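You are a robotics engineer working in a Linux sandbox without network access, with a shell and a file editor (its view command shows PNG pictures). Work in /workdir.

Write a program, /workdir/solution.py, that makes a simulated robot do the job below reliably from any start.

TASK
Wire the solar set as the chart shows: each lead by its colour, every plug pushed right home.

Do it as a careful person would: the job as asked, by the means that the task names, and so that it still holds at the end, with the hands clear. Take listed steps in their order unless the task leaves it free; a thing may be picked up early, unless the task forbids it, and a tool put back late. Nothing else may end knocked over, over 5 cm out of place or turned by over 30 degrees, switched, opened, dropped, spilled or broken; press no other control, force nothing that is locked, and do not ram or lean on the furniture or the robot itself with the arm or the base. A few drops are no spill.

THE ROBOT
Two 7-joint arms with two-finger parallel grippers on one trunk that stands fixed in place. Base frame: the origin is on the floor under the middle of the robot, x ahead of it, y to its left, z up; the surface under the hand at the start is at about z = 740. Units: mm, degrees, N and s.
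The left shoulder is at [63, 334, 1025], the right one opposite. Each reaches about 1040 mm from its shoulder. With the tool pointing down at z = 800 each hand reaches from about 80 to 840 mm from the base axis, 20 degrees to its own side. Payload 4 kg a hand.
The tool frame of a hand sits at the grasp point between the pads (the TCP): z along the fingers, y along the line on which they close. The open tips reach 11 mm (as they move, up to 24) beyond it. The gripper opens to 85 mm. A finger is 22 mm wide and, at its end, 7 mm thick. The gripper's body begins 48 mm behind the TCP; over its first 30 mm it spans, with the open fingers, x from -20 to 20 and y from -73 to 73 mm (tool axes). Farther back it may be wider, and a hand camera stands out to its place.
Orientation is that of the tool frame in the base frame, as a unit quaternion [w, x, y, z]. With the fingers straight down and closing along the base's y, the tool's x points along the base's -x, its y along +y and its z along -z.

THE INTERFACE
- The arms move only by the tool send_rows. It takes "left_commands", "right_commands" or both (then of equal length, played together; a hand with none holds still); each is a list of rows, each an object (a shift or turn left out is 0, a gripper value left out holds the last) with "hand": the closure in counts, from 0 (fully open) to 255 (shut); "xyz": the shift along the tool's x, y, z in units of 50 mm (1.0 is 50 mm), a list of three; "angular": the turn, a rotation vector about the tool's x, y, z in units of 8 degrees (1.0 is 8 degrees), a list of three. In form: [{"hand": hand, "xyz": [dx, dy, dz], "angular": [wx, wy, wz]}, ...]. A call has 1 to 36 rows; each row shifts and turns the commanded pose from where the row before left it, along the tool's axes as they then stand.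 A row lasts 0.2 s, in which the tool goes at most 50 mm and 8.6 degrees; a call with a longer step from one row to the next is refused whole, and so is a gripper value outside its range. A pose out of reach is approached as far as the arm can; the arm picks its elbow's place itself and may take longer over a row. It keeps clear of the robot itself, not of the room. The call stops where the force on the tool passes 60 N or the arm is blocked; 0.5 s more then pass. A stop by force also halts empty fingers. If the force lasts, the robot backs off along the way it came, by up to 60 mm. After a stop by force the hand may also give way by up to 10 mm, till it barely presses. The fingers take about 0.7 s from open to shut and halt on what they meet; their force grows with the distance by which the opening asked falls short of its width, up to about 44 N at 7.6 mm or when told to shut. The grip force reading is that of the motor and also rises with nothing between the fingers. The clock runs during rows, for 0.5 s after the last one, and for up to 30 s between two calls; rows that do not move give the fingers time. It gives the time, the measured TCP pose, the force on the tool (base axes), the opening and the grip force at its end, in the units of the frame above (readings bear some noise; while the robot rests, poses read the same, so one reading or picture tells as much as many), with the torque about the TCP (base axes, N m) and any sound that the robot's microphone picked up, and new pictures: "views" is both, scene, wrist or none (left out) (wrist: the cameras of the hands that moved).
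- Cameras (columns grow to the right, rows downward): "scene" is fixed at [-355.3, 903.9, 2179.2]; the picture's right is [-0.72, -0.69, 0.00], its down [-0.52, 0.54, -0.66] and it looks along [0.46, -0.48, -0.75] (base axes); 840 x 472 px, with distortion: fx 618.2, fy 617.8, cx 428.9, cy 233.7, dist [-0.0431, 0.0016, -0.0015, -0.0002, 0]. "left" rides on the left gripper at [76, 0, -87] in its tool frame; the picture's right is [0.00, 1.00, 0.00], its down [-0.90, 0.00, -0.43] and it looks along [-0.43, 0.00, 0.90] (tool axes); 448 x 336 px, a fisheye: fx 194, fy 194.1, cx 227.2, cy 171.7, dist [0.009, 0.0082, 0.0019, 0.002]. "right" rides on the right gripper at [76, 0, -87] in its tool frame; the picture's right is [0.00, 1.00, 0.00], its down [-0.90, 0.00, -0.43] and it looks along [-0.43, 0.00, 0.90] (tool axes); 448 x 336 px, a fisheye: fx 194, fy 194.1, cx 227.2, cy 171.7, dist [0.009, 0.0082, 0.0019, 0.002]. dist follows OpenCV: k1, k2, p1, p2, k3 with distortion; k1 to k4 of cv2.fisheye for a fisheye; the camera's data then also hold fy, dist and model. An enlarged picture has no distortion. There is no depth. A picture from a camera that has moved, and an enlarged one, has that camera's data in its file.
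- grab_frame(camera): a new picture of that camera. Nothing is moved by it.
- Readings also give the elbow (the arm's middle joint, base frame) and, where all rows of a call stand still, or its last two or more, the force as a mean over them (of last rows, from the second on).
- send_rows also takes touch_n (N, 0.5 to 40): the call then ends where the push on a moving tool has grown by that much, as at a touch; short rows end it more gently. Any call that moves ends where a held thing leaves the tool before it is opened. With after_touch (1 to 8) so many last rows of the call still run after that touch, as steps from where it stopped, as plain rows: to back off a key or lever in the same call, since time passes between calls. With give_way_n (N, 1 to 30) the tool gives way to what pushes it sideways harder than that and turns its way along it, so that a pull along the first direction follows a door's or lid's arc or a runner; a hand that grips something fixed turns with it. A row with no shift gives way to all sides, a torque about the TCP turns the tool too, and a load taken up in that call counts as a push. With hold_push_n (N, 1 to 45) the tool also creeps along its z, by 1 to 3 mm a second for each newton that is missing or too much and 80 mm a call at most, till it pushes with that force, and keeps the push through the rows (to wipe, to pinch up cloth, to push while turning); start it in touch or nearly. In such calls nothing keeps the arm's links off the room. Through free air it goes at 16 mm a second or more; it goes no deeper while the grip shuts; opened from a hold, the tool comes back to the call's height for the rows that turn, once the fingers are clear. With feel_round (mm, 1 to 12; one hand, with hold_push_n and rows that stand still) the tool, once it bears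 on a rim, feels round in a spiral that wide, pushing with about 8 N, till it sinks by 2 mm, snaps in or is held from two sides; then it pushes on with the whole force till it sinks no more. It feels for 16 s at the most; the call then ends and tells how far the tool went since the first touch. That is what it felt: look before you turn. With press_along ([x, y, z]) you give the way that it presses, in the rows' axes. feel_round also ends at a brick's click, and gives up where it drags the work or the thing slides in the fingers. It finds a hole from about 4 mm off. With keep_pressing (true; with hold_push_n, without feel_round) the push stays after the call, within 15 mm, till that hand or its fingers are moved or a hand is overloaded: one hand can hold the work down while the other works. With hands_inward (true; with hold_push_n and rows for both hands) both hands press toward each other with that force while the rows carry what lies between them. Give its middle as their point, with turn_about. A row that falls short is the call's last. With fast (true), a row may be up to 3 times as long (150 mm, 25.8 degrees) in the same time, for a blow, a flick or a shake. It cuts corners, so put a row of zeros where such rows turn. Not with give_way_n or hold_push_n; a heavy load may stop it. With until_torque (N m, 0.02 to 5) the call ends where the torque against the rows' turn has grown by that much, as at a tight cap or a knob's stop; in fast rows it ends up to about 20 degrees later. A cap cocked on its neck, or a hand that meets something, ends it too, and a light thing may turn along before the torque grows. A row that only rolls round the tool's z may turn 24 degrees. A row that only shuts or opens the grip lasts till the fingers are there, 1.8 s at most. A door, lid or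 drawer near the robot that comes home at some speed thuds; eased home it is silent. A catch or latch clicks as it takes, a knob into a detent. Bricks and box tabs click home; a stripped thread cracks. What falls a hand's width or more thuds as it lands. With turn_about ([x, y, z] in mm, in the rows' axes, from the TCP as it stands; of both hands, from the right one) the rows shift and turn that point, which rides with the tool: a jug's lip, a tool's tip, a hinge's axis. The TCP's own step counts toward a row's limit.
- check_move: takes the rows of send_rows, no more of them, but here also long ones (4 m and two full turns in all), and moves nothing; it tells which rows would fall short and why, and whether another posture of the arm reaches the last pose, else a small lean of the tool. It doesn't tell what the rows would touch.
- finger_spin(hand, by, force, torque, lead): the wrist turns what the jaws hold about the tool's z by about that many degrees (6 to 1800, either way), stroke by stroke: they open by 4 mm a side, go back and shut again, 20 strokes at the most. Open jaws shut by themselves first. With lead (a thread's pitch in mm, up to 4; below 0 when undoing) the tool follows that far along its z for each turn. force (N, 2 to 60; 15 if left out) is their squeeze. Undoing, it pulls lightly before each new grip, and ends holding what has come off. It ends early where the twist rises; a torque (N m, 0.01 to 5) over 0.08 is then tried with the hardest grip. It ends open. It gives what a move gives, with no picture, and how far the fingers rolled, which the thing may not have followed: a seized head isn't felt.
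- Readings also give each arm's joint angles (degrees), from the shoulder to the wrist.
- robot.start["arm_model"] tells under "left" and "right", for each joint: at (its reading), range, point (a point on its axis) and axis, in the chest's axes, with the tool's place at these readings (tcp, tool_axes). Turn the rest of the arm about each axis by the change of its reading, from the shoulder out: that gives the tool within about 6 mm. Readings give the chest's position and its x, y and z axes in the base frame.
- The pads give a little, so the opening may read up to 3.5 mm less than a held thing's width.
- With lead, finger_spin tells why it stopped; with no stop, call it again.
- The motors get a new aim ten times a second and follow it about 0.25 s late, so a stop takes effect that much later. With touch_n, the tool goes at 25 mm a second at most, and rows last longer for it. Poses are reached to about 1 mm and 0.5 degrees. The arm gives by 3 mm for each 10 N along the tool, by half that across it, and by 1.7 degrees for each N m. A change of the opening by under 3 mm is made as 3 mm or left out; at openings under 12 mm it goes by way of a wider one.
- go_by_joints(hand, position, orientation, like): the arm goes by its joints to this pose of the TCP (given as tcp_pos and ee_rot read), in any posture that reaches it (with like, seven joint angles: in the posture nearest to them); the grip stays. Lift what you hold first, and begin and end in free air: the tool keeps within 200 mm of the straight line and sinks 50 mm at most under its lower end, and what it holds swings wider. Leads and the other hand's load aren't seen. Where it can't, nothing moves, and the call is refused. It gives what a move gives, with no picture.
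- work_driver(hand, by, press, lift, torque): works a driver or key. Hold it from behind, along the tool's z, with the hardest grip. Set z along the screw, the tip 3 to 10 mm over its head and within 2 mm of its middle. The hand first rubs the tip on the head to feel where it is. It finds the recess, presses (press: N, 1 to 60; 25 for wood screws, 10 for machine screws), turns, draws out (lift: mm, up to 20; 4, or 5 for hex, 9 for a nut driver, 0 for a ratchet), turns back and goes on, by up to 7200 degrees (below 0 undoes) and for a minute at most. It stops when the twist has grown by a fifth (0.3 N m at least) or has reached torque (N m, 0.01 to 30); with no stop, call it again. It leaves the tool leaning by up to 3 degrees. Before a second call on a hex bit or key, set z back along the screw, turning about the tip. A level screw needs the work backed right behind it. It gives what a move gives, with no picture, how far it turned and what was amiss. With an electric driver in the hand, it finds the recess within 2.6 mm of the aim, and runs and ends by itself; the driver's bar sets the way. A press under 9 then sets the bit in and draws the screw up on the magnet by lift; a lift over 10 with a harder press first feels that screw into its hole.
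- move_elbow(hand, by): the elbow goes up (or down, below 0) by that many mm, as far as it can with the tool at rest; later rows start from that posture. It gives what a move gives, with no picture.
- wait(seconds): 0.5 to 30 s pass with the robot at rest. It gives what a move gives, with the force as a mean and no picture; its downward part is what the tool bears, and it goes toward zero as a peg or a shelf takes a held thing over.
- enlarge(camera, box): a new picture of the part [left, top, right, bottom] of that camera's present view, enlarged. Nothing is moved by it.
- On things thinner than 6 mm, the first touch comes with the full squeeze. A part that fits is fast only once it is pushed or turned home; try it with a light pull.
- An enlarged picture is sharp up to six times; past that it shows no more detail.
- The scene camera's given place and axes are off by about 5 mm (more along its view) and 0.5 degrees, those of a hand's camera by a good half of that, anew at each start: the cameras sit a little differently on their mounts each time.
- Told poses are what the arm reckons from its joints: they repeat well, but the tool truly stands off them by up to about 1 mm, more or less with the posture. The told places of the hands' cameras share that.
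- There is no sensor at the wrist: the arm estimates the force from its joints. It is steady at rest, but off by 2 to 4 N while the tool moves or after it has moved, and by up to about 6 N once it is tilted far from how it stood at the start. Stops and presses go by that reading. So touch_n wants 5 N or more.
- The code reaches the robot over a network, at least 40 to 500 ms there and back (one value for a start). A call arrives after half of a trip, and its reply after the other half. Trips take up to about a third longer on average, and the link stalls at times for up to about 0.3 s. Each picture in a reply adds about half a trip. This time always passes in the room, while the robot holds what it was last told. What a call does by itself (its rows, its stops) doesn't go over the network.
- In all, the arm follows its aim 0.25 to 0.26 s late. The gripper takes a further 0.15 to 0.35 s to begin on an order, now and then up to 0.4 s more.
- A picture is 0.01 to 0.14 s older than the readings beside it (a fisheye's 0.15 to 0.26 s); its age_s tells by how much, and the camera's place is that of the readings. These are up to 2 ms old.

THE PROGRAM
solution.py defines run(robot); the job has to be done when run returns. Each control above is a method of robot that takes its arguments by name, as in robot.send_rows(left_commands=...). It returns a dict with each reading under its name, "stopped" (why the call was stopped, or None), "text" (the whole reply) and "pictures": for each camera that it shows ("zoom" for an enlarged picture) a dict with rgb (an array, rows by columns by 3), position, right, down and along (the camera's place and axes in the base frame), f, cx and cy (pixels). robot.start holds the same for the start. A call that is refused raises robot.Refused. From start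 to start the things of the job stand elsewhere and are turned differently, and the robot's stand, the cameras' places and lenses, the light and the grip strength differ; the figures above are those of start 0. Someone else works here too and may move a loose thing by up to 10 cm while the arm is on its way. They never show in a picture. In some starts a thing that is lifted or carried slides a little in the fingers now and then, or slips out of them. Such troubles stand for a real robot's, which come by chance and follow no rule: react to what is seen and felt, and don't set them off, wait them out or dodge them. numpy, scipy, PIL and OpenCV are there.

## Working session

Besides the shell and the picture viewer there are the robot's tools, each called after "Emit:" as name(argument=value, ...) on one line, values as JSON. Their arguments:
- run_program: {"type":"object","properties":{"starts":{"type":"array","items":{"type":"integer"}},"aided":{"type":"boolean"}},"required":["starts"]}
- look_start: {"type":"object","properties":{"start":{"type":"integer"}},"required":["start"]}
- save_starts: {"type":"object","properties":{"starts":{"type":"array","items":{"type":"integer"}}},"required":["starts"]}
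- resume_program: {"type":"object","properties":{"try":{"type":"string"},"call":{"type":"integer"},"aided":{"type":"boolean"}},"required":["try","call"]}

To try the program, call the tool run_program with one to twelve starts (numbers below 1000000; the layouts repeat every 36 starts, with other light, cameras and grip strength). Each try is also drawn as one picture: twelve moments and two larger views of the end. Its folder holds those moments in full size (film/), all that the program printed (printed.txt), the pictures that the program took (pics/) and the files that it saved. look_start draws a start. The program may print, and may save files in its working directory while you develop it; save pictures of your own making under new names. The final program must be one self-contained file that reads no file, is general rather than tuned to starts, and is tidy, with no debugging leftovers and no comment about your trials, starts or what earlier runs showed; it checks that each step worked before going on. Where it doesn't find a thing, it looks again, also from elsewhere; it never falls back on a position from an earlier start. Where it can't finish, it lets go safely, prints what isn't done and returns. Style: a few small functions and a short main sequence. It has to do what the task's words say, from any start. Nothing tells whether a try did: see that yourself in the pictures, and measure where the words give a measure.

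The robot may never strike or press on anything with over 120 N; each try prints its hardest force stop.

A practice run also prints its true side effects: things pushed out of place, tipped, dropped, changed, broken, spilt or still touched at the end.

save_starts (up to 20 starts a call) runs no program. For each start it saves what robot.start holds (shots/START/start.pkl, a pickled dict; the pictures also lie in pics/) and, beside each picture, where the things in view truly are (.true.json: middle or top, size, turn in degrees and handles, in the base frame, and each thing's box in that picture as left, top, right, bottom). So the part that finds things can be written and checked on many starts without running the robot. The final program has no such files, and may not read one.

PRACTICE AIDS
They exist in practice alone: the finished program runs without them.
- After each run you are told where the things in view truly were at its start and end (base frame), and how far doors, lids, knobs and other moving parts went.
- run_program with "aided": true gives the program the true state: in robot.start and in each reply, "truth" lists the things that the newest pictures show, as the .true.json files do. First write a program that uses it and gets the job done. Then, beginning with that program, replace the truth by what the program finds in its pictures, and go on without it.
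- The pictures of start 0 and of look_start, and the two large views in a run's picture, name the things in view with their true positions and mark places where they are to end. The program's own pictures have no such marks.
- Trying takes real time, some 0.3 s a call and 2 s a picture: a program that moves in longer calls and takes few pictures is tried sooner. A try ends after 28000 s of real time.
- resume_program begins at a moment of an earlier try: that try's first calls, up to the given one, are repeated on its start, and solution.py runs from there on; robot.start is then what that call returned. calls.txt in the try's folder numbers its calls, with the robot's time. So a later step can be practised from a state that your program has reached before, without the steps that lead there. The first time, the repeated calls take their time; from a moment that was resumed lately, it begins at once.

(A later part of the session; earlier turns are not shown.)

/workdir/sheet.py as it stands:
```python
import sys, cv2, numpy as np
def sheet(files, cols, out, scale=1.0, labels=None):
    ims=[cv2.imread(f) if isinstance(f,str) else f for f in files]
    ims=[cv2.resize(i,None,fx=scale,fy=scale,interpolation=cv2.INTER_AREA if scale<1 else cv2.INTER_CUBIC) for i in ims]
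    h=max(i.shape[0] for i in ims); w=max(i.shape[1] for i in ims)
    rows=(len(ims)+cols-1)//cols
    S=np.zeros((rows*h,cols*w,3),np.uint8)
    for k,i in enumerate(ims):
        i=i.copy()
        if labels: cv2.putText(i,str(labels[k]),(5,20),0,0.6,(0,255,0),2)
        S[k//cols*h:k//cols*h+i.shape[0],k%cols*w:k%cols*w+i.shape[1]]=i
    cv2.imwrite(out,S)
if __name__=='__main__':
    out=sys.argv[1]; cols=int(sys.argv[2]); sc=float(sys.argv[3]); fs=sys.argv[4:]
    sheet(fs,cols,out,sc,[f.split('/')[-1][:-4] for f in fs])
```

View /workdir/tmp/a.png

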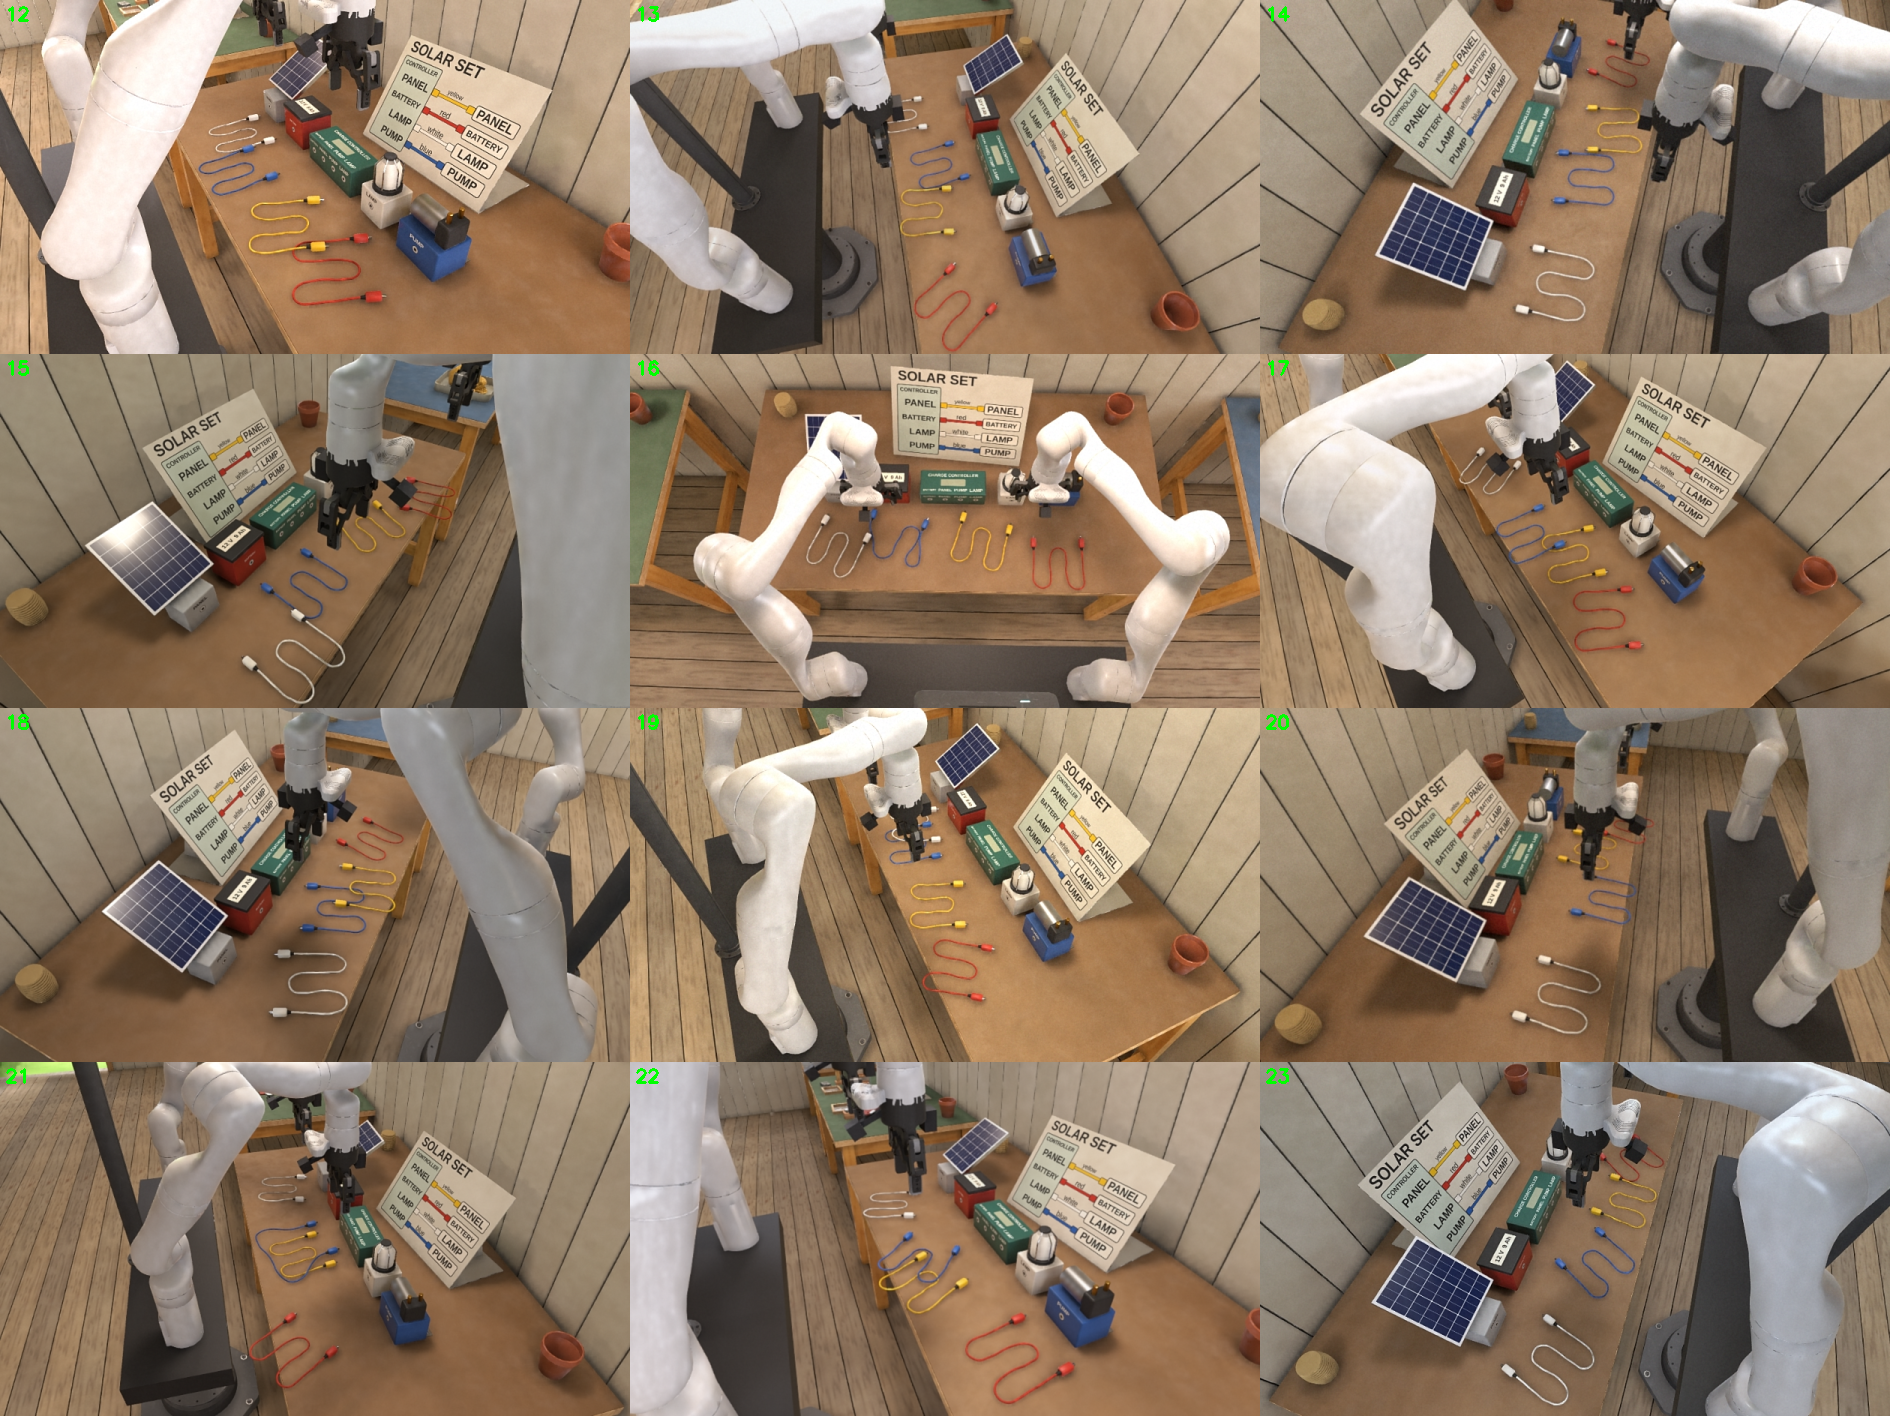

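View /workdir/tmp/b.png

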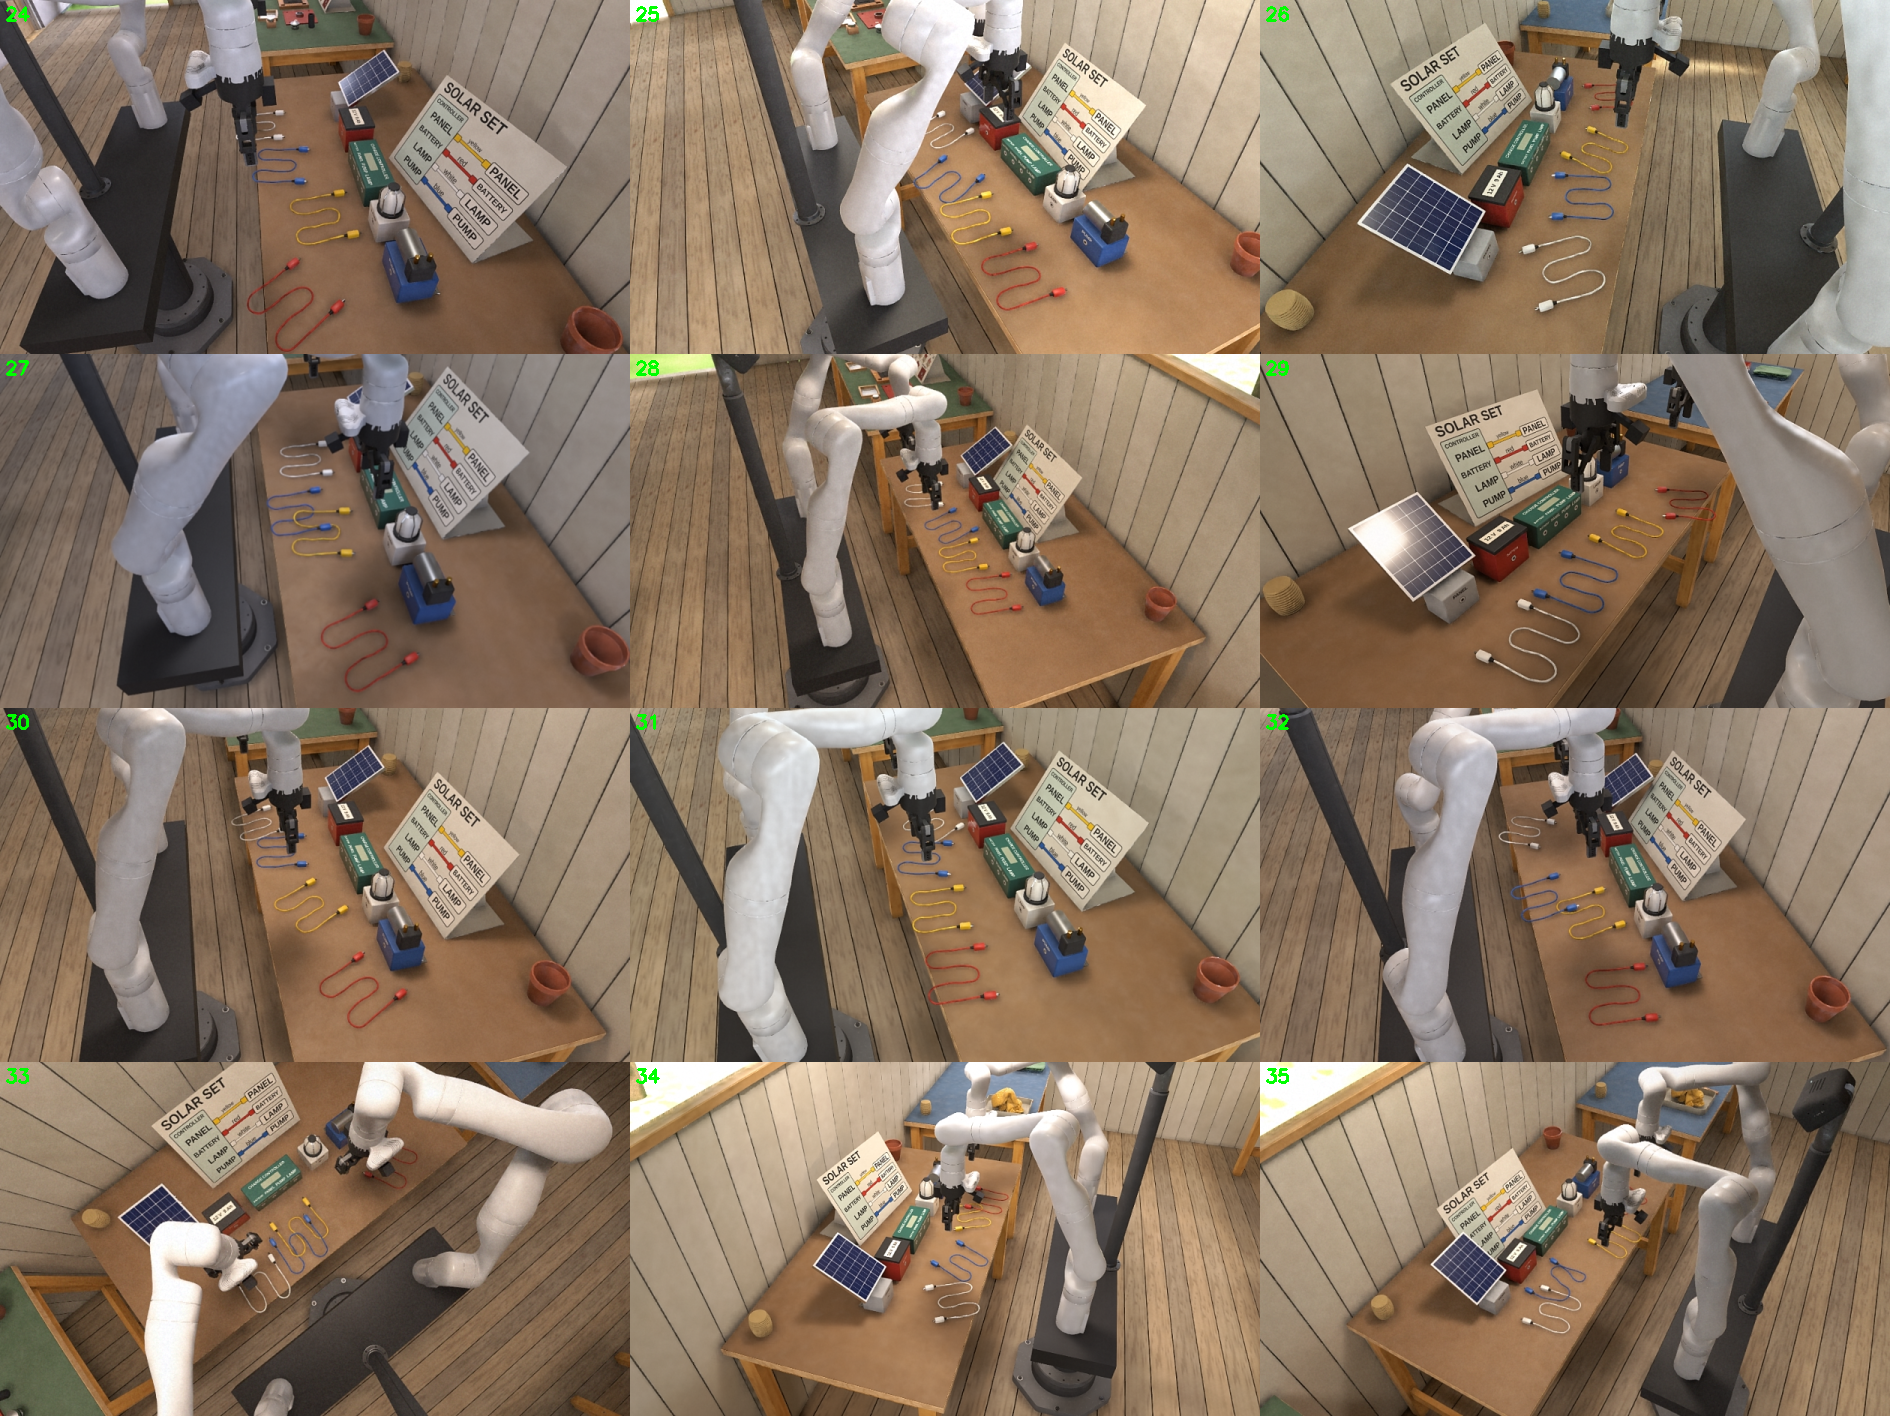

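```bash
cd /workdir; cat > base.py <<'E'
import numpy as np, cv2, pickle
from scipy.spatial.transform import Rotation as Rot

def unit(v):
    v=np.asarray(v,float); return v/np.linalg.norm(v)

def tool_axes(yaw=0.0,pitch=0.0,flip=False):
    R=Rot.from_euler('ZY',[yaw,-pitch],degrees=True).as_matrix()@np.diag([-1.,1,-1])
    return R@np.diag([-1.,-1,1]) if flip else R

class Arm:
    def __init__(s,robot,side):
        s.robot=robot; s.side=side; s.last=robot.start
    def take(s,r):
        s.last=r; return r
    @property
    def pos(s): return np.array(s.last[s.side+'_tcp_pos'],float)
    @property
    def R(s):
        w,x,y,z=s.last[s.side+'_ee_rot']; return Rot.from_quat([x,y,z,w]).as_matrix()
    @property
    def force(s): return np.array(s.last[s.side+'_ft_force'],float)
    def rows(s,p,R=None,step=40.,turn=7.,p0=None,R0=None,hand=None):
        p0=s.pos if p0 is None else p0; R0=s.R if R0 is None else R0
        R=R0 if R is None else R
        d=np.asarray(p,float)-p0; w=Rot.from_matrix(R0.T@R).as_rotvec()
        n=int(max(1,np.ceil(np.linalg.norm(d)/step),np.ceil(np.degrees(np.linalg.norm(w))/turn)))
        out=[]
        for i in range(n):
            Ri=R0@Rot.from_rotvec(w*i/n).as_matrix()
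            out.append({'xyz':(Ri.T@d/n/50).tolist(),'angular':(np.degrees(w)/n/8).tolist()})
        if hand is not None: out[0]['hand']=hand
        return out
    def send(s,rows,**k):
        return s.take(s.robot.send_rows(**{s.side+'_commands':rows},**k))
    def go(s,p,R=None,step=40.,turn=7.,hand=None,**k):
        rows=s.rows(p,R,step,turn,hand=hand)
        for i in range(0,len(rows),36):
            r=s.send(rows[i:i+36],**k)
            if r['stopped']: break
        print(s.side,'go',np.round(p,1),'->',s.pos,'F',s.force,r['stopped'],'t',r['t'])
        return r
E
cat base.py > solution.py; cat >> solution.py <<'E'

def run(robot):
    L=Arm(robot,'left'); R=Arm(robot,'right')
    print(robot.start.get('truth'))
    r=R.go([520,-250,900],tool_axes(0,30),views='wrist')
    print(r['text']); print(r.keys())
    r=robot.enlarge(camera='right',box=[112,0,336,168]); print(r['text']); print({k:v for k,v in r['pictures']['zoom'].items() if k!='rgb'})
    L.go([520,300,900],tool_axes(0,30),views='wrist')
    R.go([600,-80,850],tool_axes(0,35),views='wrist')
    robot.enlarge(camera='right',box=[112,60,336,228])
    R.go([600,-300,850],tool_axes(0,35),views='wrist')
    robot.enlarge(camera='right',box=[112,60,336,228])
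    L.go([600,400,850],tool_axes(0,35),views='wrist')
    robot.enlarge(camera='left',box=[112,60,336,228])
    R.go([556,-261,800],tool_axes(27,0),views='both')
    robot.enlarge(camera='right',box=[177,110,277,210])
    robot.enlarge(camera='scene',box=[400,150,680,400])
E
```

```text
(no output)
```

Emit:
run_program(starts=[2], aided=true)

```text
start 2: the program ran to its end; ended at 16 s after 12 calls; force stops 0; side effects: none; picture: runs/004_start2/film.png
truly, at the start (base frame, mm): yellow lead middle [436.0, -151.0, 743.0]; yellow plug middle [461.0, -42.0, 748.0], turned -55.0 degrees; yellow plug middle [548.0, -164.0, 748.0], turned -55.0 degrees; red lead middle [516.0, -365.0, 743.0]; red plug middle [556.0, -261.0, 748.0], turned -63.0 degrees; red plug middle [624.0, -394.0, 748.0], turned -63.0 degrees; white lead middle [472.0, 485.0, 743.0]; white plug middle [583.0, 498.0, 748.0], turned -125.0 degrees; white plug middle [496.0, 376.0, 748.0], turned -125.0 degrees; blue lead middle [415.0, 181.0, 743.0]; blue plug middle [520.0, 219.0, 748.0], turned -112.0 degrees; blue plug middle [465.0, 80.0, 748.0], turned -112.0 degrees
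truly, at the end (base frame, mm): yellow lead middle [436.0, -151.0, 743.0]; yellow plug middle [461.0, -42.0, 748.0], turned -55.0 degrees; yellow plug middle [548.0, -164.0, 748.0], turned -55.0 degrees; red lead middle [516.0, -365.0, 743.0]; red plug middle [556.0, -261.0, 748.0], turned -63.0 degrees; red plug middle [624.0, -394.0, 748.0], turned -63.0 degrees; white lead middle [472.0, 485.0, 743.0]; white plug middle [583.0, 498.0, 748.0], turned -125.0 degrees; white plug middle [496.0, 376.0, 748.0], turned -125.0 degrees; blue lead middle [415.0, 181.0, 743.0]; blue plug middle [520.0, 219.0, 748.0], turned -112.0 degrees; blue plug middle [465.0, 80.0, 748.0], turned -112.0 degrees; wiring chart middle [883.0, 18.0, 873.0], turned -78.0 degrees; twine spool middle [950.0, 630.0, 776.0], turned -90.0 degrees
0, 748.0], 'size': [16.0, 16.0, 48.0], 'yaw': -125.0, 'tilt': 90, 'foot_top_z': [740.0, 756.0]}, {'name': 'blue lead', 'centre': [415.0, 181.0, 743.0], 'corners': [[391.0, 266.0, 742.0], [341.0, 135.0, 742.0], [444.0, 88.0, 748.0], [500.0, 227.0, 748.0]], 'top_z': 748.0}, {'name': 'blue plug', 'centre': [520.0, 219.0, 748.0], 'size': [16.0, 16.0, 48.0], 'yaw': -112.0, 'tilt': 90, 'foot_top_z': [740.0, 756.0]}, {'name': 'blue plug', 'centre': [465.0, 80.0, 748.0], 'size': [16.0, 16.0, 48.0], 'yaw': -112.0, 'tilt': 90, 'foot_top_z': [740.0, 756.0]}]
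right go [ 520 -250  900] -> [ 519.9 -249.6  900.2] F [-1.7 -0.7 -0.4] None t 2.2
t: 2.2
left_tcp_pos: [391.2, 243.5, 1109.7]
left_ee_rot: [0.001, -0.001, 1.0, -0.001]
left_ft_force: [0.5, -0.3, 0.0]
left_wrist_torque: [-0.04, 0.14, 0.06]
left_opening: 85.1
left_grip_force: 0.1
left_joint angles: [126.8, -28.9, 78.1, 92.4, 28.3, 93.5, 131.5]
left_elbow: [187.1, 482.0, 1395.8]
right_tcp_pos: [519.9, -249.6, 900.2]
right_ee_rot: [0.257, -0.002, 0.966, 0.002]
right_ft_force: [-1.7, -0.7, -0.4]
right_wrist_torque: [0.07, -0.08, -0.05]
right_opening: 85.1
right_grip_force: 0.0
right_joint angles: [13.7, 18.4, -0.8, 125.9, 47.2, 9.6, 120.9]
right_elbow: [191.1, -303.8, 1424.1]
right joints allow a turn about the tool's z of: [360.0, -80.0]
chest position: [-0.1, 0.1, 1024.9]
chest axes: [[1.0, 0.0, 0.0], [0.0, 1.0, -0.0001], [0.0, 0.0001, 1.0]]
dict_keys(['stopped', 'text', 't', 'left_tcp_pos', 'left_ee_rot', 'left_ft_force', 'left_wrist_torque', 'left_opening', 'left_grip_force', 'left_joint angles', 'left_elbow', 'right_tcp_pos', 'right_ee_rot', 'right_ft_force', 'right_wrist_torque', 'right_opening', 'right_grip_force', 'right_joint angles', 'right_elbow', "right joints allow a turn about the tool's z of", 'chest position', 'chest axes', 'truth', 'pictures'])
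1.26 times; it has an f, cx and cy of its own
{'position': array([ 412.2, -250.5,  937. ]), 'right': array([-0.0015,  1.    , -0.    ]), 'down': array([0.57  , 0.0009, 0.8217]), 'along': array([ 0.8217,  0.0012, -0.57  ]), 'f': 245.0, 'cx': 232.5, 'cy': 399.4, 'age_s': 0.234}
left go [520 300 900] -> [518.8 300.  899.3] F [-0.4 -0.8  2.1] None t 4.6
right go [600 -80 850] -> [601.6 -80.8 850.3] F [-2.5  0.3 -0.2] None t 7.0
right go [ 600 -300  850] -> [ 601.1 -299.2  849.2] F [-1.2 -0.4 -1.3] None t 9.8
left go [600 400 850] -> [600.9 399.9 849.8] F [-0.4 -1.  -0.5] None t 11.3
right go [ 556 -261  800] -> [ 555.5 -261.7  800.5] F [-1.1  0.1  0.7] None t 15.1
```

```bash
cd /workdir; ls -R runs/004_start2; cat runs/004_start2/calls.txt; cat runs/004_start2/pics/002*.json; python3 sheet.py tmp/a.png 4 1 runs/004_start2/pics/00[1-9]*.png runs/004_start2/pics/01*.png
```

```text
runs/004_start2:
calls.txt
film
film.png
pics
printed.txt
solution.py

runs/004_start2/film:
00_0s.png
01_0s.png
02_7s.png
03_7s.png
04_7s.png
05_7s.png
06_15s.png
07_15s.png
08_15s.png
09_15s.png
10_16s.png
11_16s.png

runs/004_start2/pics:
000_left.json
000_left.png
000_right.json
000_right.png
000_scene.json
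000_scene.png
001_right.json
001_right.png
002_zoom.json
002_zoom.png
003_left.json
003_left.png
004_right.json
004_right.png
006_zoom.json
006_zoom.png
007_right.json
007_right.png
008_zoom.json
008_zoom.png
009_left.json
009_left.png
010_zoom.json
010_zoom.png
011_right.json
011_right.png
011_scene.json
011_scene.png
012_zoom.json
012_zoom.png
013_zoom.json
013_zoom.png
1 2.2 s send_rows
2 2.3 s enlarge
3 4.6 s send_rows
4 7.0 s send_rows
5 7.2 s enlarge
6 9.8 s send_rows
7 9.9 s enlarge
8 11.3 s send_rows
9 11.5 s enlarge
10 15.1 s send_rows
11 15.3 s enlarge
12 15.5 s enlarge
{"position": [412.2, -250.5, 937.0], "right": [-0.0015, 1.0, -0.0], "down": [0.57, 0.0009, 0.8217], "along": [0.8217, 0.0012, -0.57], "f": 245.0, "cx": 232.5, "cy": 399.4, "age_s": 0.234}
```

View /workdir/runs/004_start2/film.png

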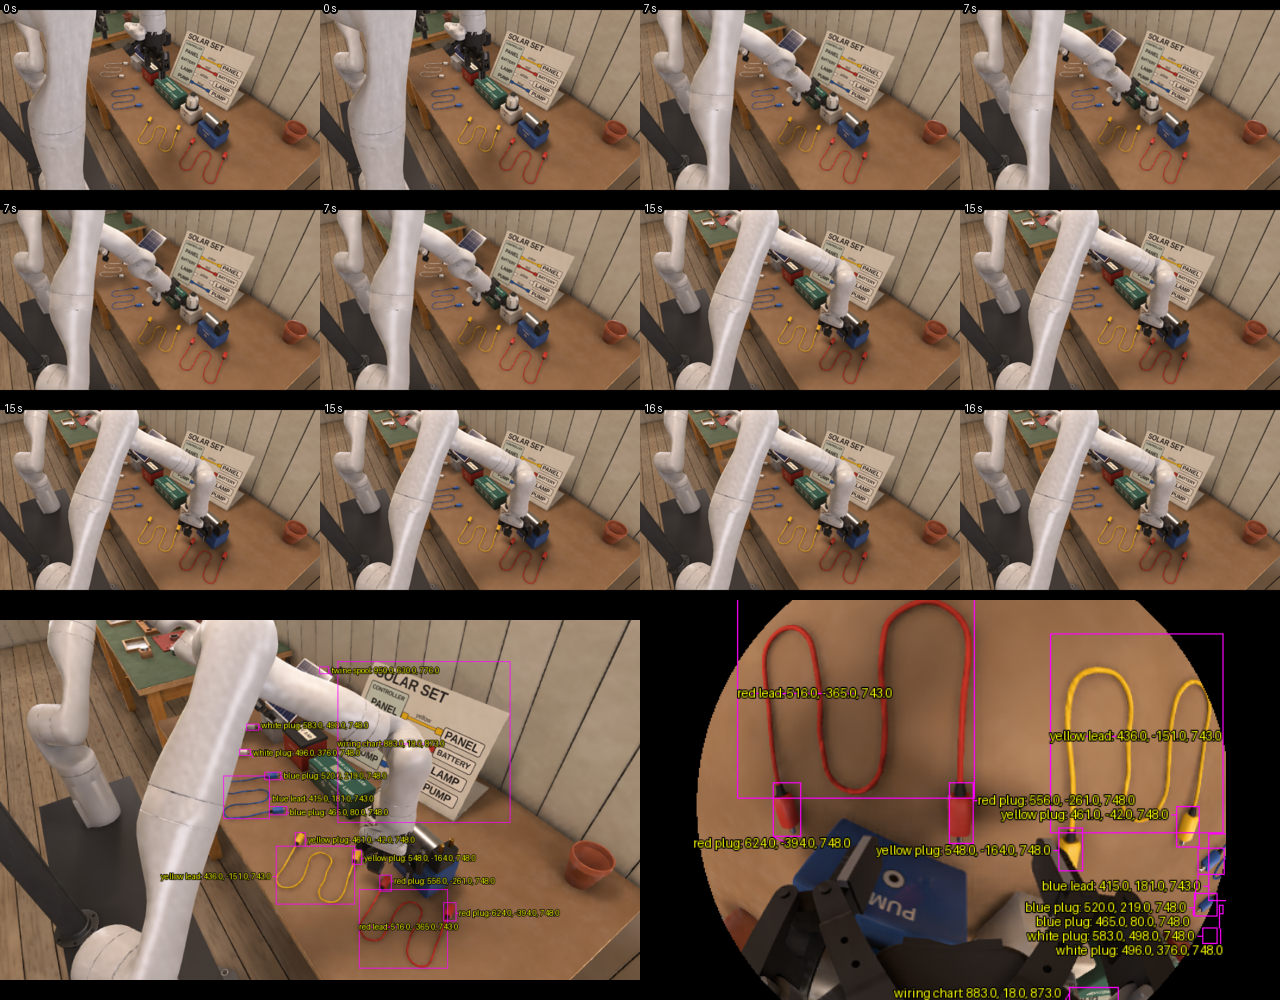

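```bash
cd /workdir; python3 sheet.py tmp/a.png 4 1 runs/004_start2/pics/00[1-9]*.png runs/004_start2/pics/010*.png runs/004_start2/pics/011_right.png runs/004_start2/pics/012*.png; python3 -c "
import cv2,glob
for f in sorted(glob.glob('runs/004_start2/pics/*zoom.png')): print(f,cv2.imread(f).shape)"
```

```text
runs/004_start2/pics/002_zoom.png (448, 448, 3)
runs/004_start2/pics/006_zoom.png (448, 448, 3)
runs/004_start2/pics/008_zoom.png (448, 448, 3)
runs/004_start2/pics/010_zoom.png (448, 448, 3)
runs/004_start2/pics/012_zoom.png (448, 448, 3)
runs/004_start2/pics/013_zoom.png (475, 840, 3)
```

View /workdir/tmp/a.png

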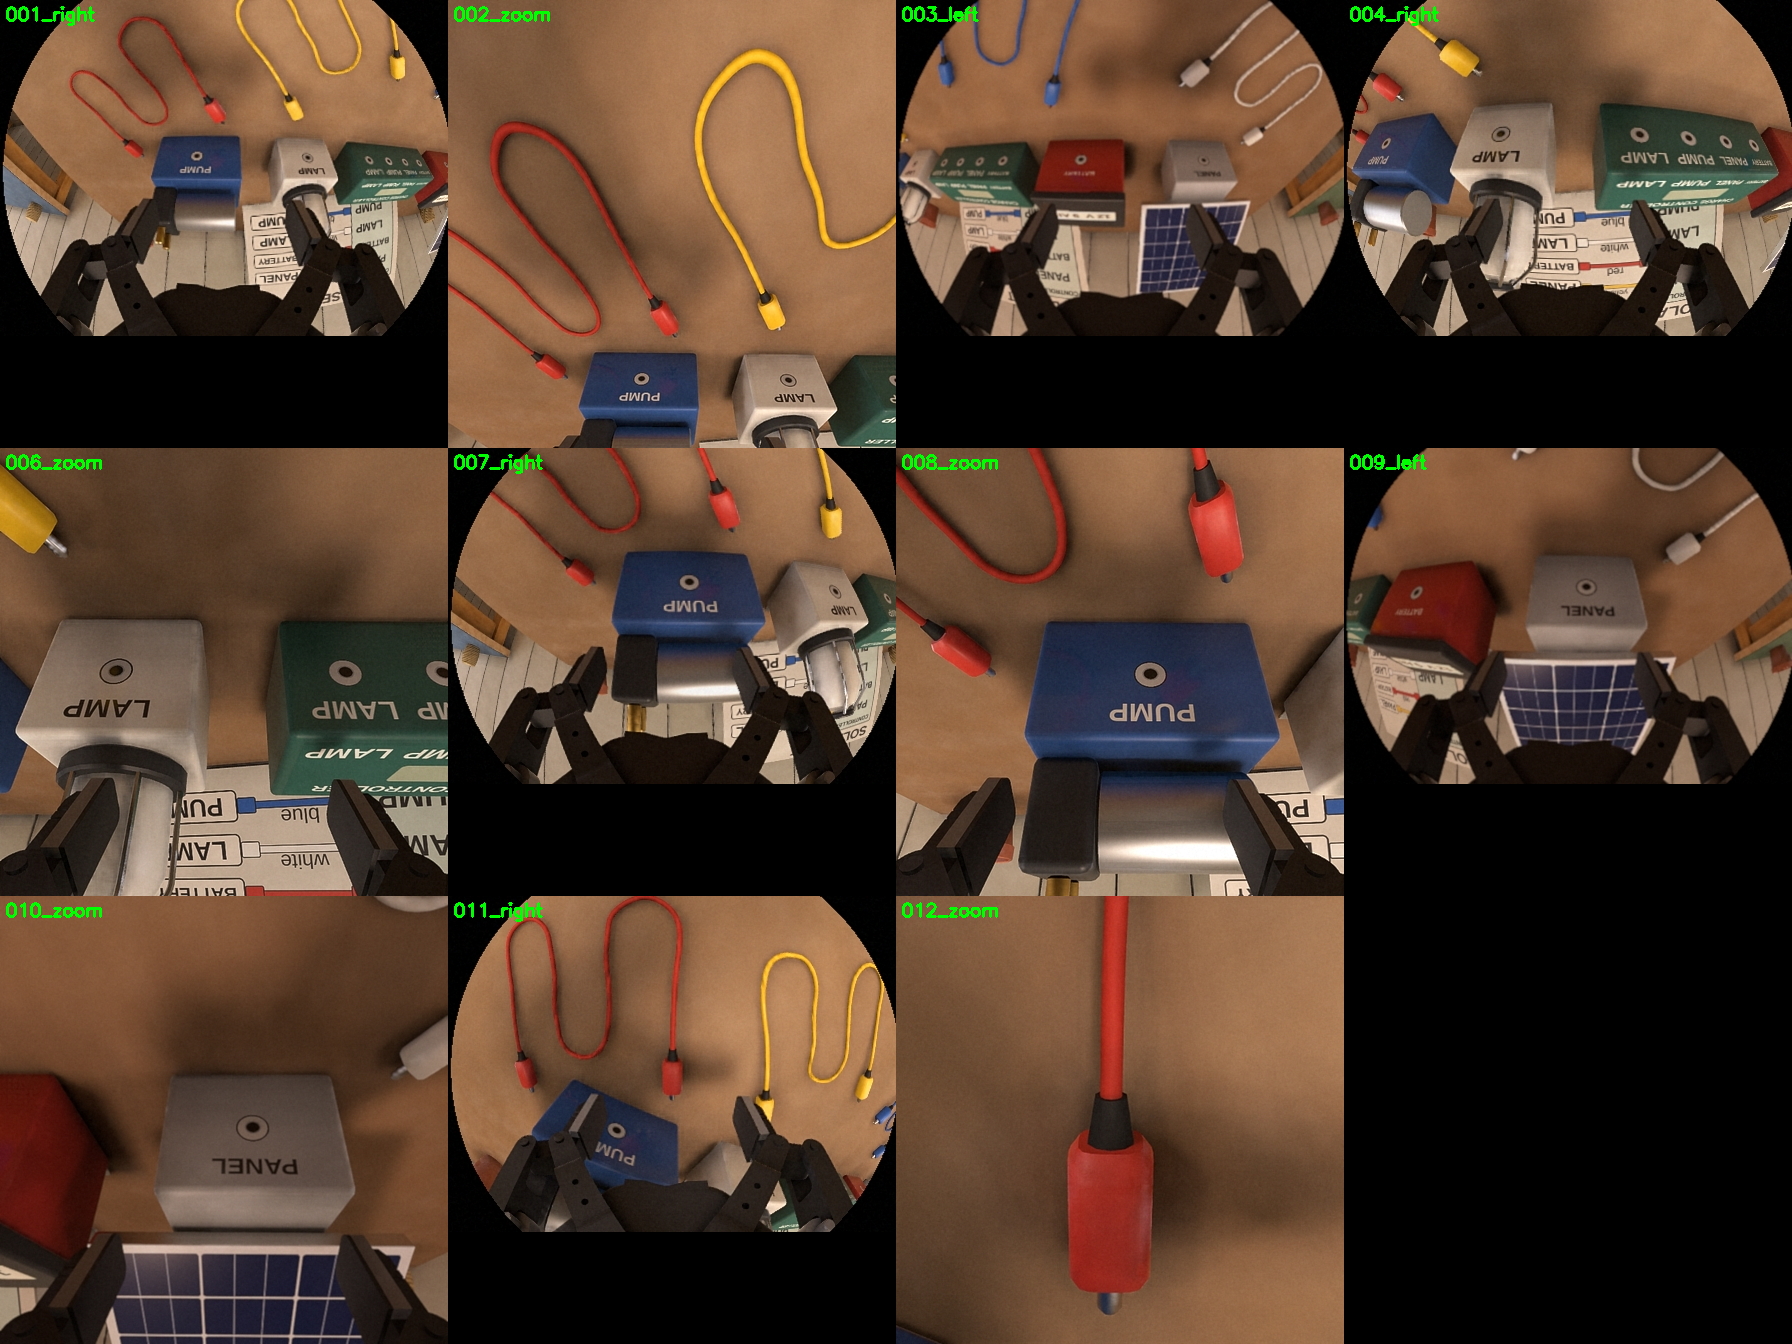

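```bash
cd /workdir; cat > cam.py <<'E'
import numpy as np, cv2, json
def load(f):
    f=f.replace('.png','').replace('.json','')
    p=json.load(open(f+'.json'))
    for k in ('position','right','down','along','dist'):
        if k in p: p[k]=np.array(p[k],float)
    p['rgb']=cv2.imread(f+'.png')[:,:,::-1].copy()
    return p
def axes(p): return np.array([p['right'],p['down'],p['along']],float)
def project(p,X):
    X=np.asarray(X,float); c=(X-p['position'])@axes(p).T
    x,y,z=c[...,0],c[...,1],c[...,2]
    m=p.get('model')
    if m=='fisheye':
        r=np.hypot(x,y)+1e-9; t=np.arctan2(r,z); k=p['dist']; t2=t*t
        s=t*(1+t2*(k[0]+t2*(k[1]+t2*(k[2]+t2*k[3]))))/r
        u,v=x*s,y*s
    else:
        z=np.maximum(z,1e-3); u,v=x/z,y/z
        if m=='radial':
            k1,k2,p1,p2,k3=p['dist']; r2=u*u+v*v; g=1+r2*(k1+r2*(k2+r2*k3))
            u,v=u*g+2*p1*u*v+p2*(r2+2*u*u),v*g+p1*(r2+2*v*v)+2*p2*u*v
    return np.stack([p['cx']+p['f']*u,p['cy']+p.get('fy',p['f'])*v],-1)
def ray(p,uv):
    uv=np.asarray(uv,float)
    x=(uv[...,0]-p['cx'])/p['f']; y=(uv[...,1]-p['cy'])/p.get('fy',p['f'])
    m=p.get('model')
    if m=='fisheye':
        r=np.hypot(x,y)+1e-9; t=r.copy(); k=p['dist']
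        for _ in range(12):
            t2=t*t; t=r/(1+t2*(k[0]+t2*(k[1]+t2*(k[2]+t2*k[3]))))
        d=np.stack([x/r*np.sin(t),y/r*np.sin(t),np.cos(t)],-1)
    else:
        if m=='radial':
            k1,k2,p1,p2,k3=p['dist']; u,v=x,y
            for _ in range(10):
                r2=u*u+v*v; g=1+r2*(k1+r2*(k2+r2*k3))
                u,v=(x-2*p1*u*v-p2*(r2+2*u*u))/g,(y-p1*(r2+2*v*v)-2*p2*u*v)/g
            x,y=u,v
        d=np.stack([x,y,np.ones_like(x)],-1); d/=np.linalg.norm(d,axis=-1,keepdims=True)
    return d@axes(p)
def on_z(p,uv,z):
    d=ray(p,uv); t=(z-p['position'][2])/d[...,2]
    return p['position']+d*t[...,None]
def tri(obs):
    A=np.zeros((3,3)); b=np.zeros(3)
    for p,uv in obs:
        d=ray(p,uv); M=np.eye(3)-np.outer(d,d); A+=M; b+=M@p['position']
    X=np.linalg.solve(A,b)
    return X,[np.round(project(p,X)-uv,1) for p,uv in obs]
def ortho(p,z,x0,x1,y0,y1,res):
    xs=np.arange(x1,x0,-res); ys=np.arange(y1,y0,-res)
    X,Y=np.meshgrid(xs,ys,indexing='ij')
    uv=project(p,np.stack([X,Y,np.full_like(X,z)],-1)).astype(np.float32)
    return cv2.remap(p['rgb'],uv[...,0],uv[...,1],cv2.INTER_LINEAR)
E
python3 - <<'E'
from cam import *
d='runs/004_start2/pics/'
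z2,z6,z8,z10,z12=[load(d+f'{i:03d}_zoom') for i in (2,6,8,10,12)]
l3=load(d+'003_left'); r4=load(d+'004_right'); r1=load(d+'001_right')
print('pump',tri([(z2,(641.5-448,378.5)),(z8,(1150.5-896,674.5-448))]))
print('lamp',tri([(z2,(788.5-448,380)),(z6,(116,671-448))]))
print('panel',tri([(l3,(1205-896,160)),(z10,(252.5,1127-896))]))
print('pump bottom',on_z(z8,[[1044-896,622-448],[1250-896,622-448]],740))
print('lamp bottom',on_z(z6,[[62,619-448],[203,619-448]],740))
print('panel bottom',on_z(z10,[[172,1075-896],[334,1075-896]],740))
print('ctrl bottom',on_z(r4,[[1600-1344,104],[1762-1344,115]],740))
print('plug',on_z(z12,[[1109-896,1313-896],[1110-896,1095-896],[1068-896,1200-896],[1153-896,1200-896]],748),on_z(z12,[[1109-896,1292-896],[1110-896,1152-896]],756), on_z(z12,[[1110-896,1130-896]],741))
print(z12['position'],z12['f'])
E
```

```text
pump (array([ 600.41276989, -288.87097812,  781.23014935]), [array([0.1, 0. ]), array([-0.2, -0. ])])
lamp (array([ 606.40552766, -139.43456846,  776.61002513]), [array([ 0.1, -1.1]), array([0.1, 2.3])])
panel (array([602.09270462, 409.61048249, 783.2906524 ]), [array([ 0. , -0.6]), array([-0. ,  1.8])])
pump bottom [[ 604.99273557 -345.62496447  740.        ]
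 [ 605.25034812 -232.1672352   740.        ]]
lamp bottom [[ 603.60293537 -175.60154897  740.        ]
 [ 604.09513888  -97.71103761  740.        ]]
panel bottom [[607.71457059 365.69006918 740.        ]
 [607.4279995  457.06766935 740.        ]]
ctrl bottom [[606.47881409 -55.49439903 740.        ]
 [592.2496023  150.37960058 740.        ]]
plug [[ 576.88398441 -254.79246208  748.        ]
 [ 534.74051603 -275.67665544  748.        ]
 [ 557.26089395 -273.30878171  748.        ]
 [ 549.91816829 -258.95298831  748.        ]] [[ 567.45705097 -259.34609245  756.        ]
 [ 541.43609341 -272.16974692  756.        ]] [[ 543.45227382 -271.44620044  741.        ]]
[ 488.1 -296.4  886.3] 821.8
```

```bash
cd /workdir; cat base.py > solution.py; cat >> solution.py <<'E'

def run(robot):
    L=Arm(robot,'left'); R=Arm(robot,'right')
    P=25
    d=np.array([np.cos(np.radians(-55+90)),np.sin(np.radians(-55+90)),0])
    c=np.array([548.,-164,748])
    A=tool_axes(35,P)
    R.go([450,-280,900],tool_axes(0,P),views='wrist')
    robot.enlarge(camera='right',box=[127,120,327,320])
    R.send([{'hand':255}],views='wrist'); print(R.last['text'])
    robot.enlarge(camera='right',box=[177,150,277,250])
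    for h in (200,170,140): 
        R.send([{'hand':h}]); print(h,R.last['right_opening'])
    tcp=c-7*d+[0,0,20.5]
    R.go(tcp+[0,0,40],A,views='wrist')
    robot.enlarge(camera='right',box=[177,130,277,230])
    R.go(tcp,A,step=15)
    R.go(tcp,A,views='wrist')
    R.send([{'hand':255}],views='wrist'); print(R.last['text'])
    robot.enlarge(camera='right',box=[187,150,267,230])
    R.go(tcp+[-30,0,60],A)
    R.go([540,-285,801],tool_axes(0,P),views='both')
    print(R.last['truth'])
    robot.enlarge(camera='right',box=[187,150,267,230])
    R.go([540,-285,831],tool_axes(0,P),views='wrist')
    robot.enlarge(camera='right',box=[187,130,267,210])
    R.go([560,-285,801],tool_axes(0,P),views='wrist')
    robot.enlarge(camera='right',box=[187,150,267,230])
E
```

```text
(no output)
```

Emit:
run_program(starts=[2], aided=true)

```text
start 2: the program ran to its end; ended at 20 s after 20 calls; force stops 0; side effects: sun yellow lead b is still touched; picture: runs/005_start2/film.png
truly, at the start (base frame, mm): yellow lead middle [436.0, -151.0, 743.0]; yellow plug middle [461.0, -42.0, 748.0], turned -55.0 degrees; yellow plug middle [548.0, -164.0, 748.0], turned -55.0 degrees; red lead middle [516.0, -365.0, 743.0]; red plug middle [556.0, -261.0, 748.0], turned -63.0 degrees; red plug middle [624.0, -394.0, 748.0], turned -63.0 degrees; white lead middle [472.0, 485.0, 743.0]; white plug middle [583.0, 498.0, 748.0], turned -125.0 degrees; white plug middle [496.0, 376.0, 748.0], turned -125.0 degrees; blue lead middle [415.0, 181.0, 743.0]; blue plug middle [520.0, 219.0, 748.0], turned -112.0 degrees; blue plug middle [465.0, 80.0, 748.0], turned -112.0 degrees
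truly, at the end (base frame, mm): yellow lead middle [438.0, -186.0, 748.0]; yellow plug middle [461.0, -42.0, 748.0], turned -55.0 degrees; yellow plug middle [566.0, -285.0, 780.0], turned -90.0 degrees; red lead middle [516.0, -365.0, 743.0]; red plug middle [556.0, -261.0, 748.0], turned -63.0 degrees; red plug middle [624.0, -394.0, 748.0], turned -63.0 degrees; white lead middle [472.0, 485.0, 743.0]; white plug middle [583.0, 498.0, 748.0], turned -125.0 degrees; white plug middle [496.0, 376.0, 748.0], turned -125.0 degrees; blue lead middle [415.0, 181.0, 743.0]; blue plug middle [520.0, 219.0, 748.0], turned -112.0 degrees; blue plug middle [465.0, 80.0, 748.0], turned -112.0 degrees; wiring chart middle [883.0, 18.0, 873.0], turned -78.0 degrees; clay pot middle [940.0, -500.0, 782.0], turned -90.0 degrees
0]
right joints allow a turn about the tool's z of: [360.0, -60.0]
chest position: [-0.1, -0.0, 1024.9]
chest axes: [[1.0, 0.0, 0.0], [0.0, 1.0, 0.0], [0.0, 0.0, 1.0]]
right go [ 512.3 -168.   828.5] -> [ 511.7 -169.   828.8] F [-1.7 -0.6 -0.1] None t 15.5
right go [ 540 -285  801] -> [ 539.7 -284.2  799.8] F [-2.2  0.5 -0.6] None t 17.4
[{'name': 'yellow lead', 'centre': [432.0, -180.0, 747.0], 'corners': [[443.0, -54.0, 748.0], [353.0, -119.0, 742.0], [423.0, -280.0, 750.0], [525.0, -284.0, 779.0]], 'top_z': 779.0}, {'name': 'yellow plug', 'centre': [461.0, -42.0, 748.0], 'size': [16.0, 16.0, 48.0], 'yaw': -55.0, 'tilt': 90, 'foot_top_z': [740.0, 756.0]}, {'name': 'yellow plug', 'centre': [547.0, -284.0, 779.0], 'size': [16.0, 16.0, 48.0], 'yaw': -90.0, 'tilt': 91, 'foot_top_z': [771.0, 787.0]}, {'name': 'red lead', 'centre': [516.0, -365.0, 743.0], 'corners': [[536.0, -271.0, 748.0], [440.0, -323.0, 742.0], [500.0, -454.0, 742.0], [605.0, -404.0, 748.0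]], 'top_z': 748.0}, {'name': 'red plug', 'centre': [556.0, -261.0, 748.0], 'size': [16.0, 16.0, 48.0], 'yaw': -63.0, 'tilt': 90, 'foot_top_z': [740.0, 756.0]}, {'name': 'red plug', 'centre': [624.0, -394.0, 748.0], 'size': [16.0, 16.0, 48.0], 'yaw': -63.0, 'tilt': 90, 'foot_top_z': [740.0, 756.0]}, {'name': 'white lead', 'centre': [472.0, 485.0, 743.0], 'corners': [[465.0, 569.0, 742.0], [389.0, 468.0, 742.0], [478.0, 389.0, 748.0], [565.0, 511.0, 748.0]], 'top_z': 748.0}, {'name': 'white plug', 'centre': [583.0, 498.0, 748.0], 'size': [16.0, 16.0, 48.0], 'yaw': -125.0, 'tilt': 90, 'foot_top_z': [740.0, 756.0]}, {'name': 'white plug', 'centre': [496.0, 376.0, 748.0], 'size': [16.0, 16.0, 48.0], 'yaw': -125.0, 'tilt': 90, 'foot_top_z': [740.0, 756.0]}, {'name': 'blue lead', 'centre': [415.0, 181.0, 743.0], 'corners': [[391.0, 266.0, 742.0], [341.0, 135.0, 742.0], [444.0, 88.0, 748.0], [500.0, 227.0, 748.0]], 'top_z': 748.0}, {'name': 'blue plug', 'centre': [520.0, 219.0, 748.0], 'size': [16.0, 16.0, 48.0], 'yaw': -112.0, 'tilt': 90, 'foot_top_z': [740.0, 756.0]}, {'name': 'blue plug', 'centre': [465.0, 80.0, 748.0], 'size': [16.0, 16.0, 48.0], 'yaw': -112.0, 'tilt': 90, 'foot_top_z': [740.0, 756.0]}, {'name': 'wiring chart', 'centre': [883.0, 18.0, 873.0], 'size': [420.0, 193.0, 265.0], 'yaw': -78.0, 'tilt': 0, 'foot_top_z': [740.0, 1005.0]}]
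right go [ 540 -285  831] -> [ 540.2 -285.4  831.7] F [-1.8 -1.4 -1.7] None t 18.6
right go [ 560 -285  801] -> [ 559.6 -284.6  799.9] F [-1.9  0.2 -1.3] None t 19.6
```

```bash
cd /workdir; grep -v -e "^\[{" -e chest -e left_ -e elbow runs/005_start2/printed.txt; ls runs/005_start2/pics/*.png | xargs -n1 basename | tr '\n' ' '; python3 sheet.py tmp/a.png 4 1 $(ls runs/005_start2/pics/*.png | grep -v -e 000_ -e scene -e left)
```

```text
right go [ 450 -280  900] -> [ 450.  -280.4  899.3] F [-1.2 -1.4 -0.3] None t 2.1
t: 4.8
right_tcp_pos: [450.1, -280.1, 900.1]
right_ee_rot: [0.217, 0.0, 0.976, -0.001]
right_ft_force: [-1.7, -1.1, -0.5]
right_mean force: [-1.71, -1.19, -0.49]
right_wrist_torque: [0.14, -0.08, -0.01]
right_opening: 0.0
right_grip_force: 22.1
right_joint angles: [-2.2, 12.1, -15.0, 133.0, 38.0, 13.3, 132.8]
right joints allow a turn about the tool's z of: [360.0, -80.0]
200 18.1
170 28.1
140 38.9
right go [ 542.3 -168.   808.5] -> [ 542.1 -167.6  808.5] F [-2.5  1.  -0.5] None t 10.6
right go [ 542.3 -168.   768.5] -> [ 542.5 -168.1  768.5] F [-1.3  0.3  0.3] None t 12.0
right go [ 542.3 -168.   768.5] -> [ 542.5 -168.   768.8] F [-2.   1.  -0.6] None t 12.8
t: 14.3
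right_tcp_pos: [542.5, -167.9, 768.7]
right_ee_rot: [0.203, -0.293, 0.932, 0.064]
right_ft_force: [-2.1, 1.1, -0.6]
right_mean force: [-2.07, 1.02, -0.58]
right_wrist_torque: [-0.04, -0.19, -0.24]
right_opening: 15.5
right_grip_force: 36.7
right_joint angles: [6.2, 41.4, -9.6, 118.0, 56.5, -3.4, 145.7]
right joints allow a turn about the tool's z of: [360.0, -60.0]
right go [ 512.3 -168.   828.5] -> [ 511.7 -169.   828.8] F [-1.7 -0.6 -0.1] None t 15.5
right go [ 540 -285  801] -> [ 539.7 -284.2  799.8] F [-2.2  0.5 -0.6] None t 17.4
right go [ 540 -285  831] -> [ 540.2 -285.4  831.7] F [-1.8 -1.4 -1.7] None t 18.6
right go [ 560 -285  801] -> [ 559.6 -284.6  799.9] F [-1.9  0.2 -1.3] None t 19.6
000_left.png 000_right.png 000_scene.png 001_right.png 002_zoom.png 003_right.png 004_zoom.png 009_right.png 010_zoom.png 013_right.png 014_right.png 015_zoom.png 017_right.png 017_scene.png 018_zoom.png 019_right.png 020_zoom.png 021_right.png 022_zoom.png 
```

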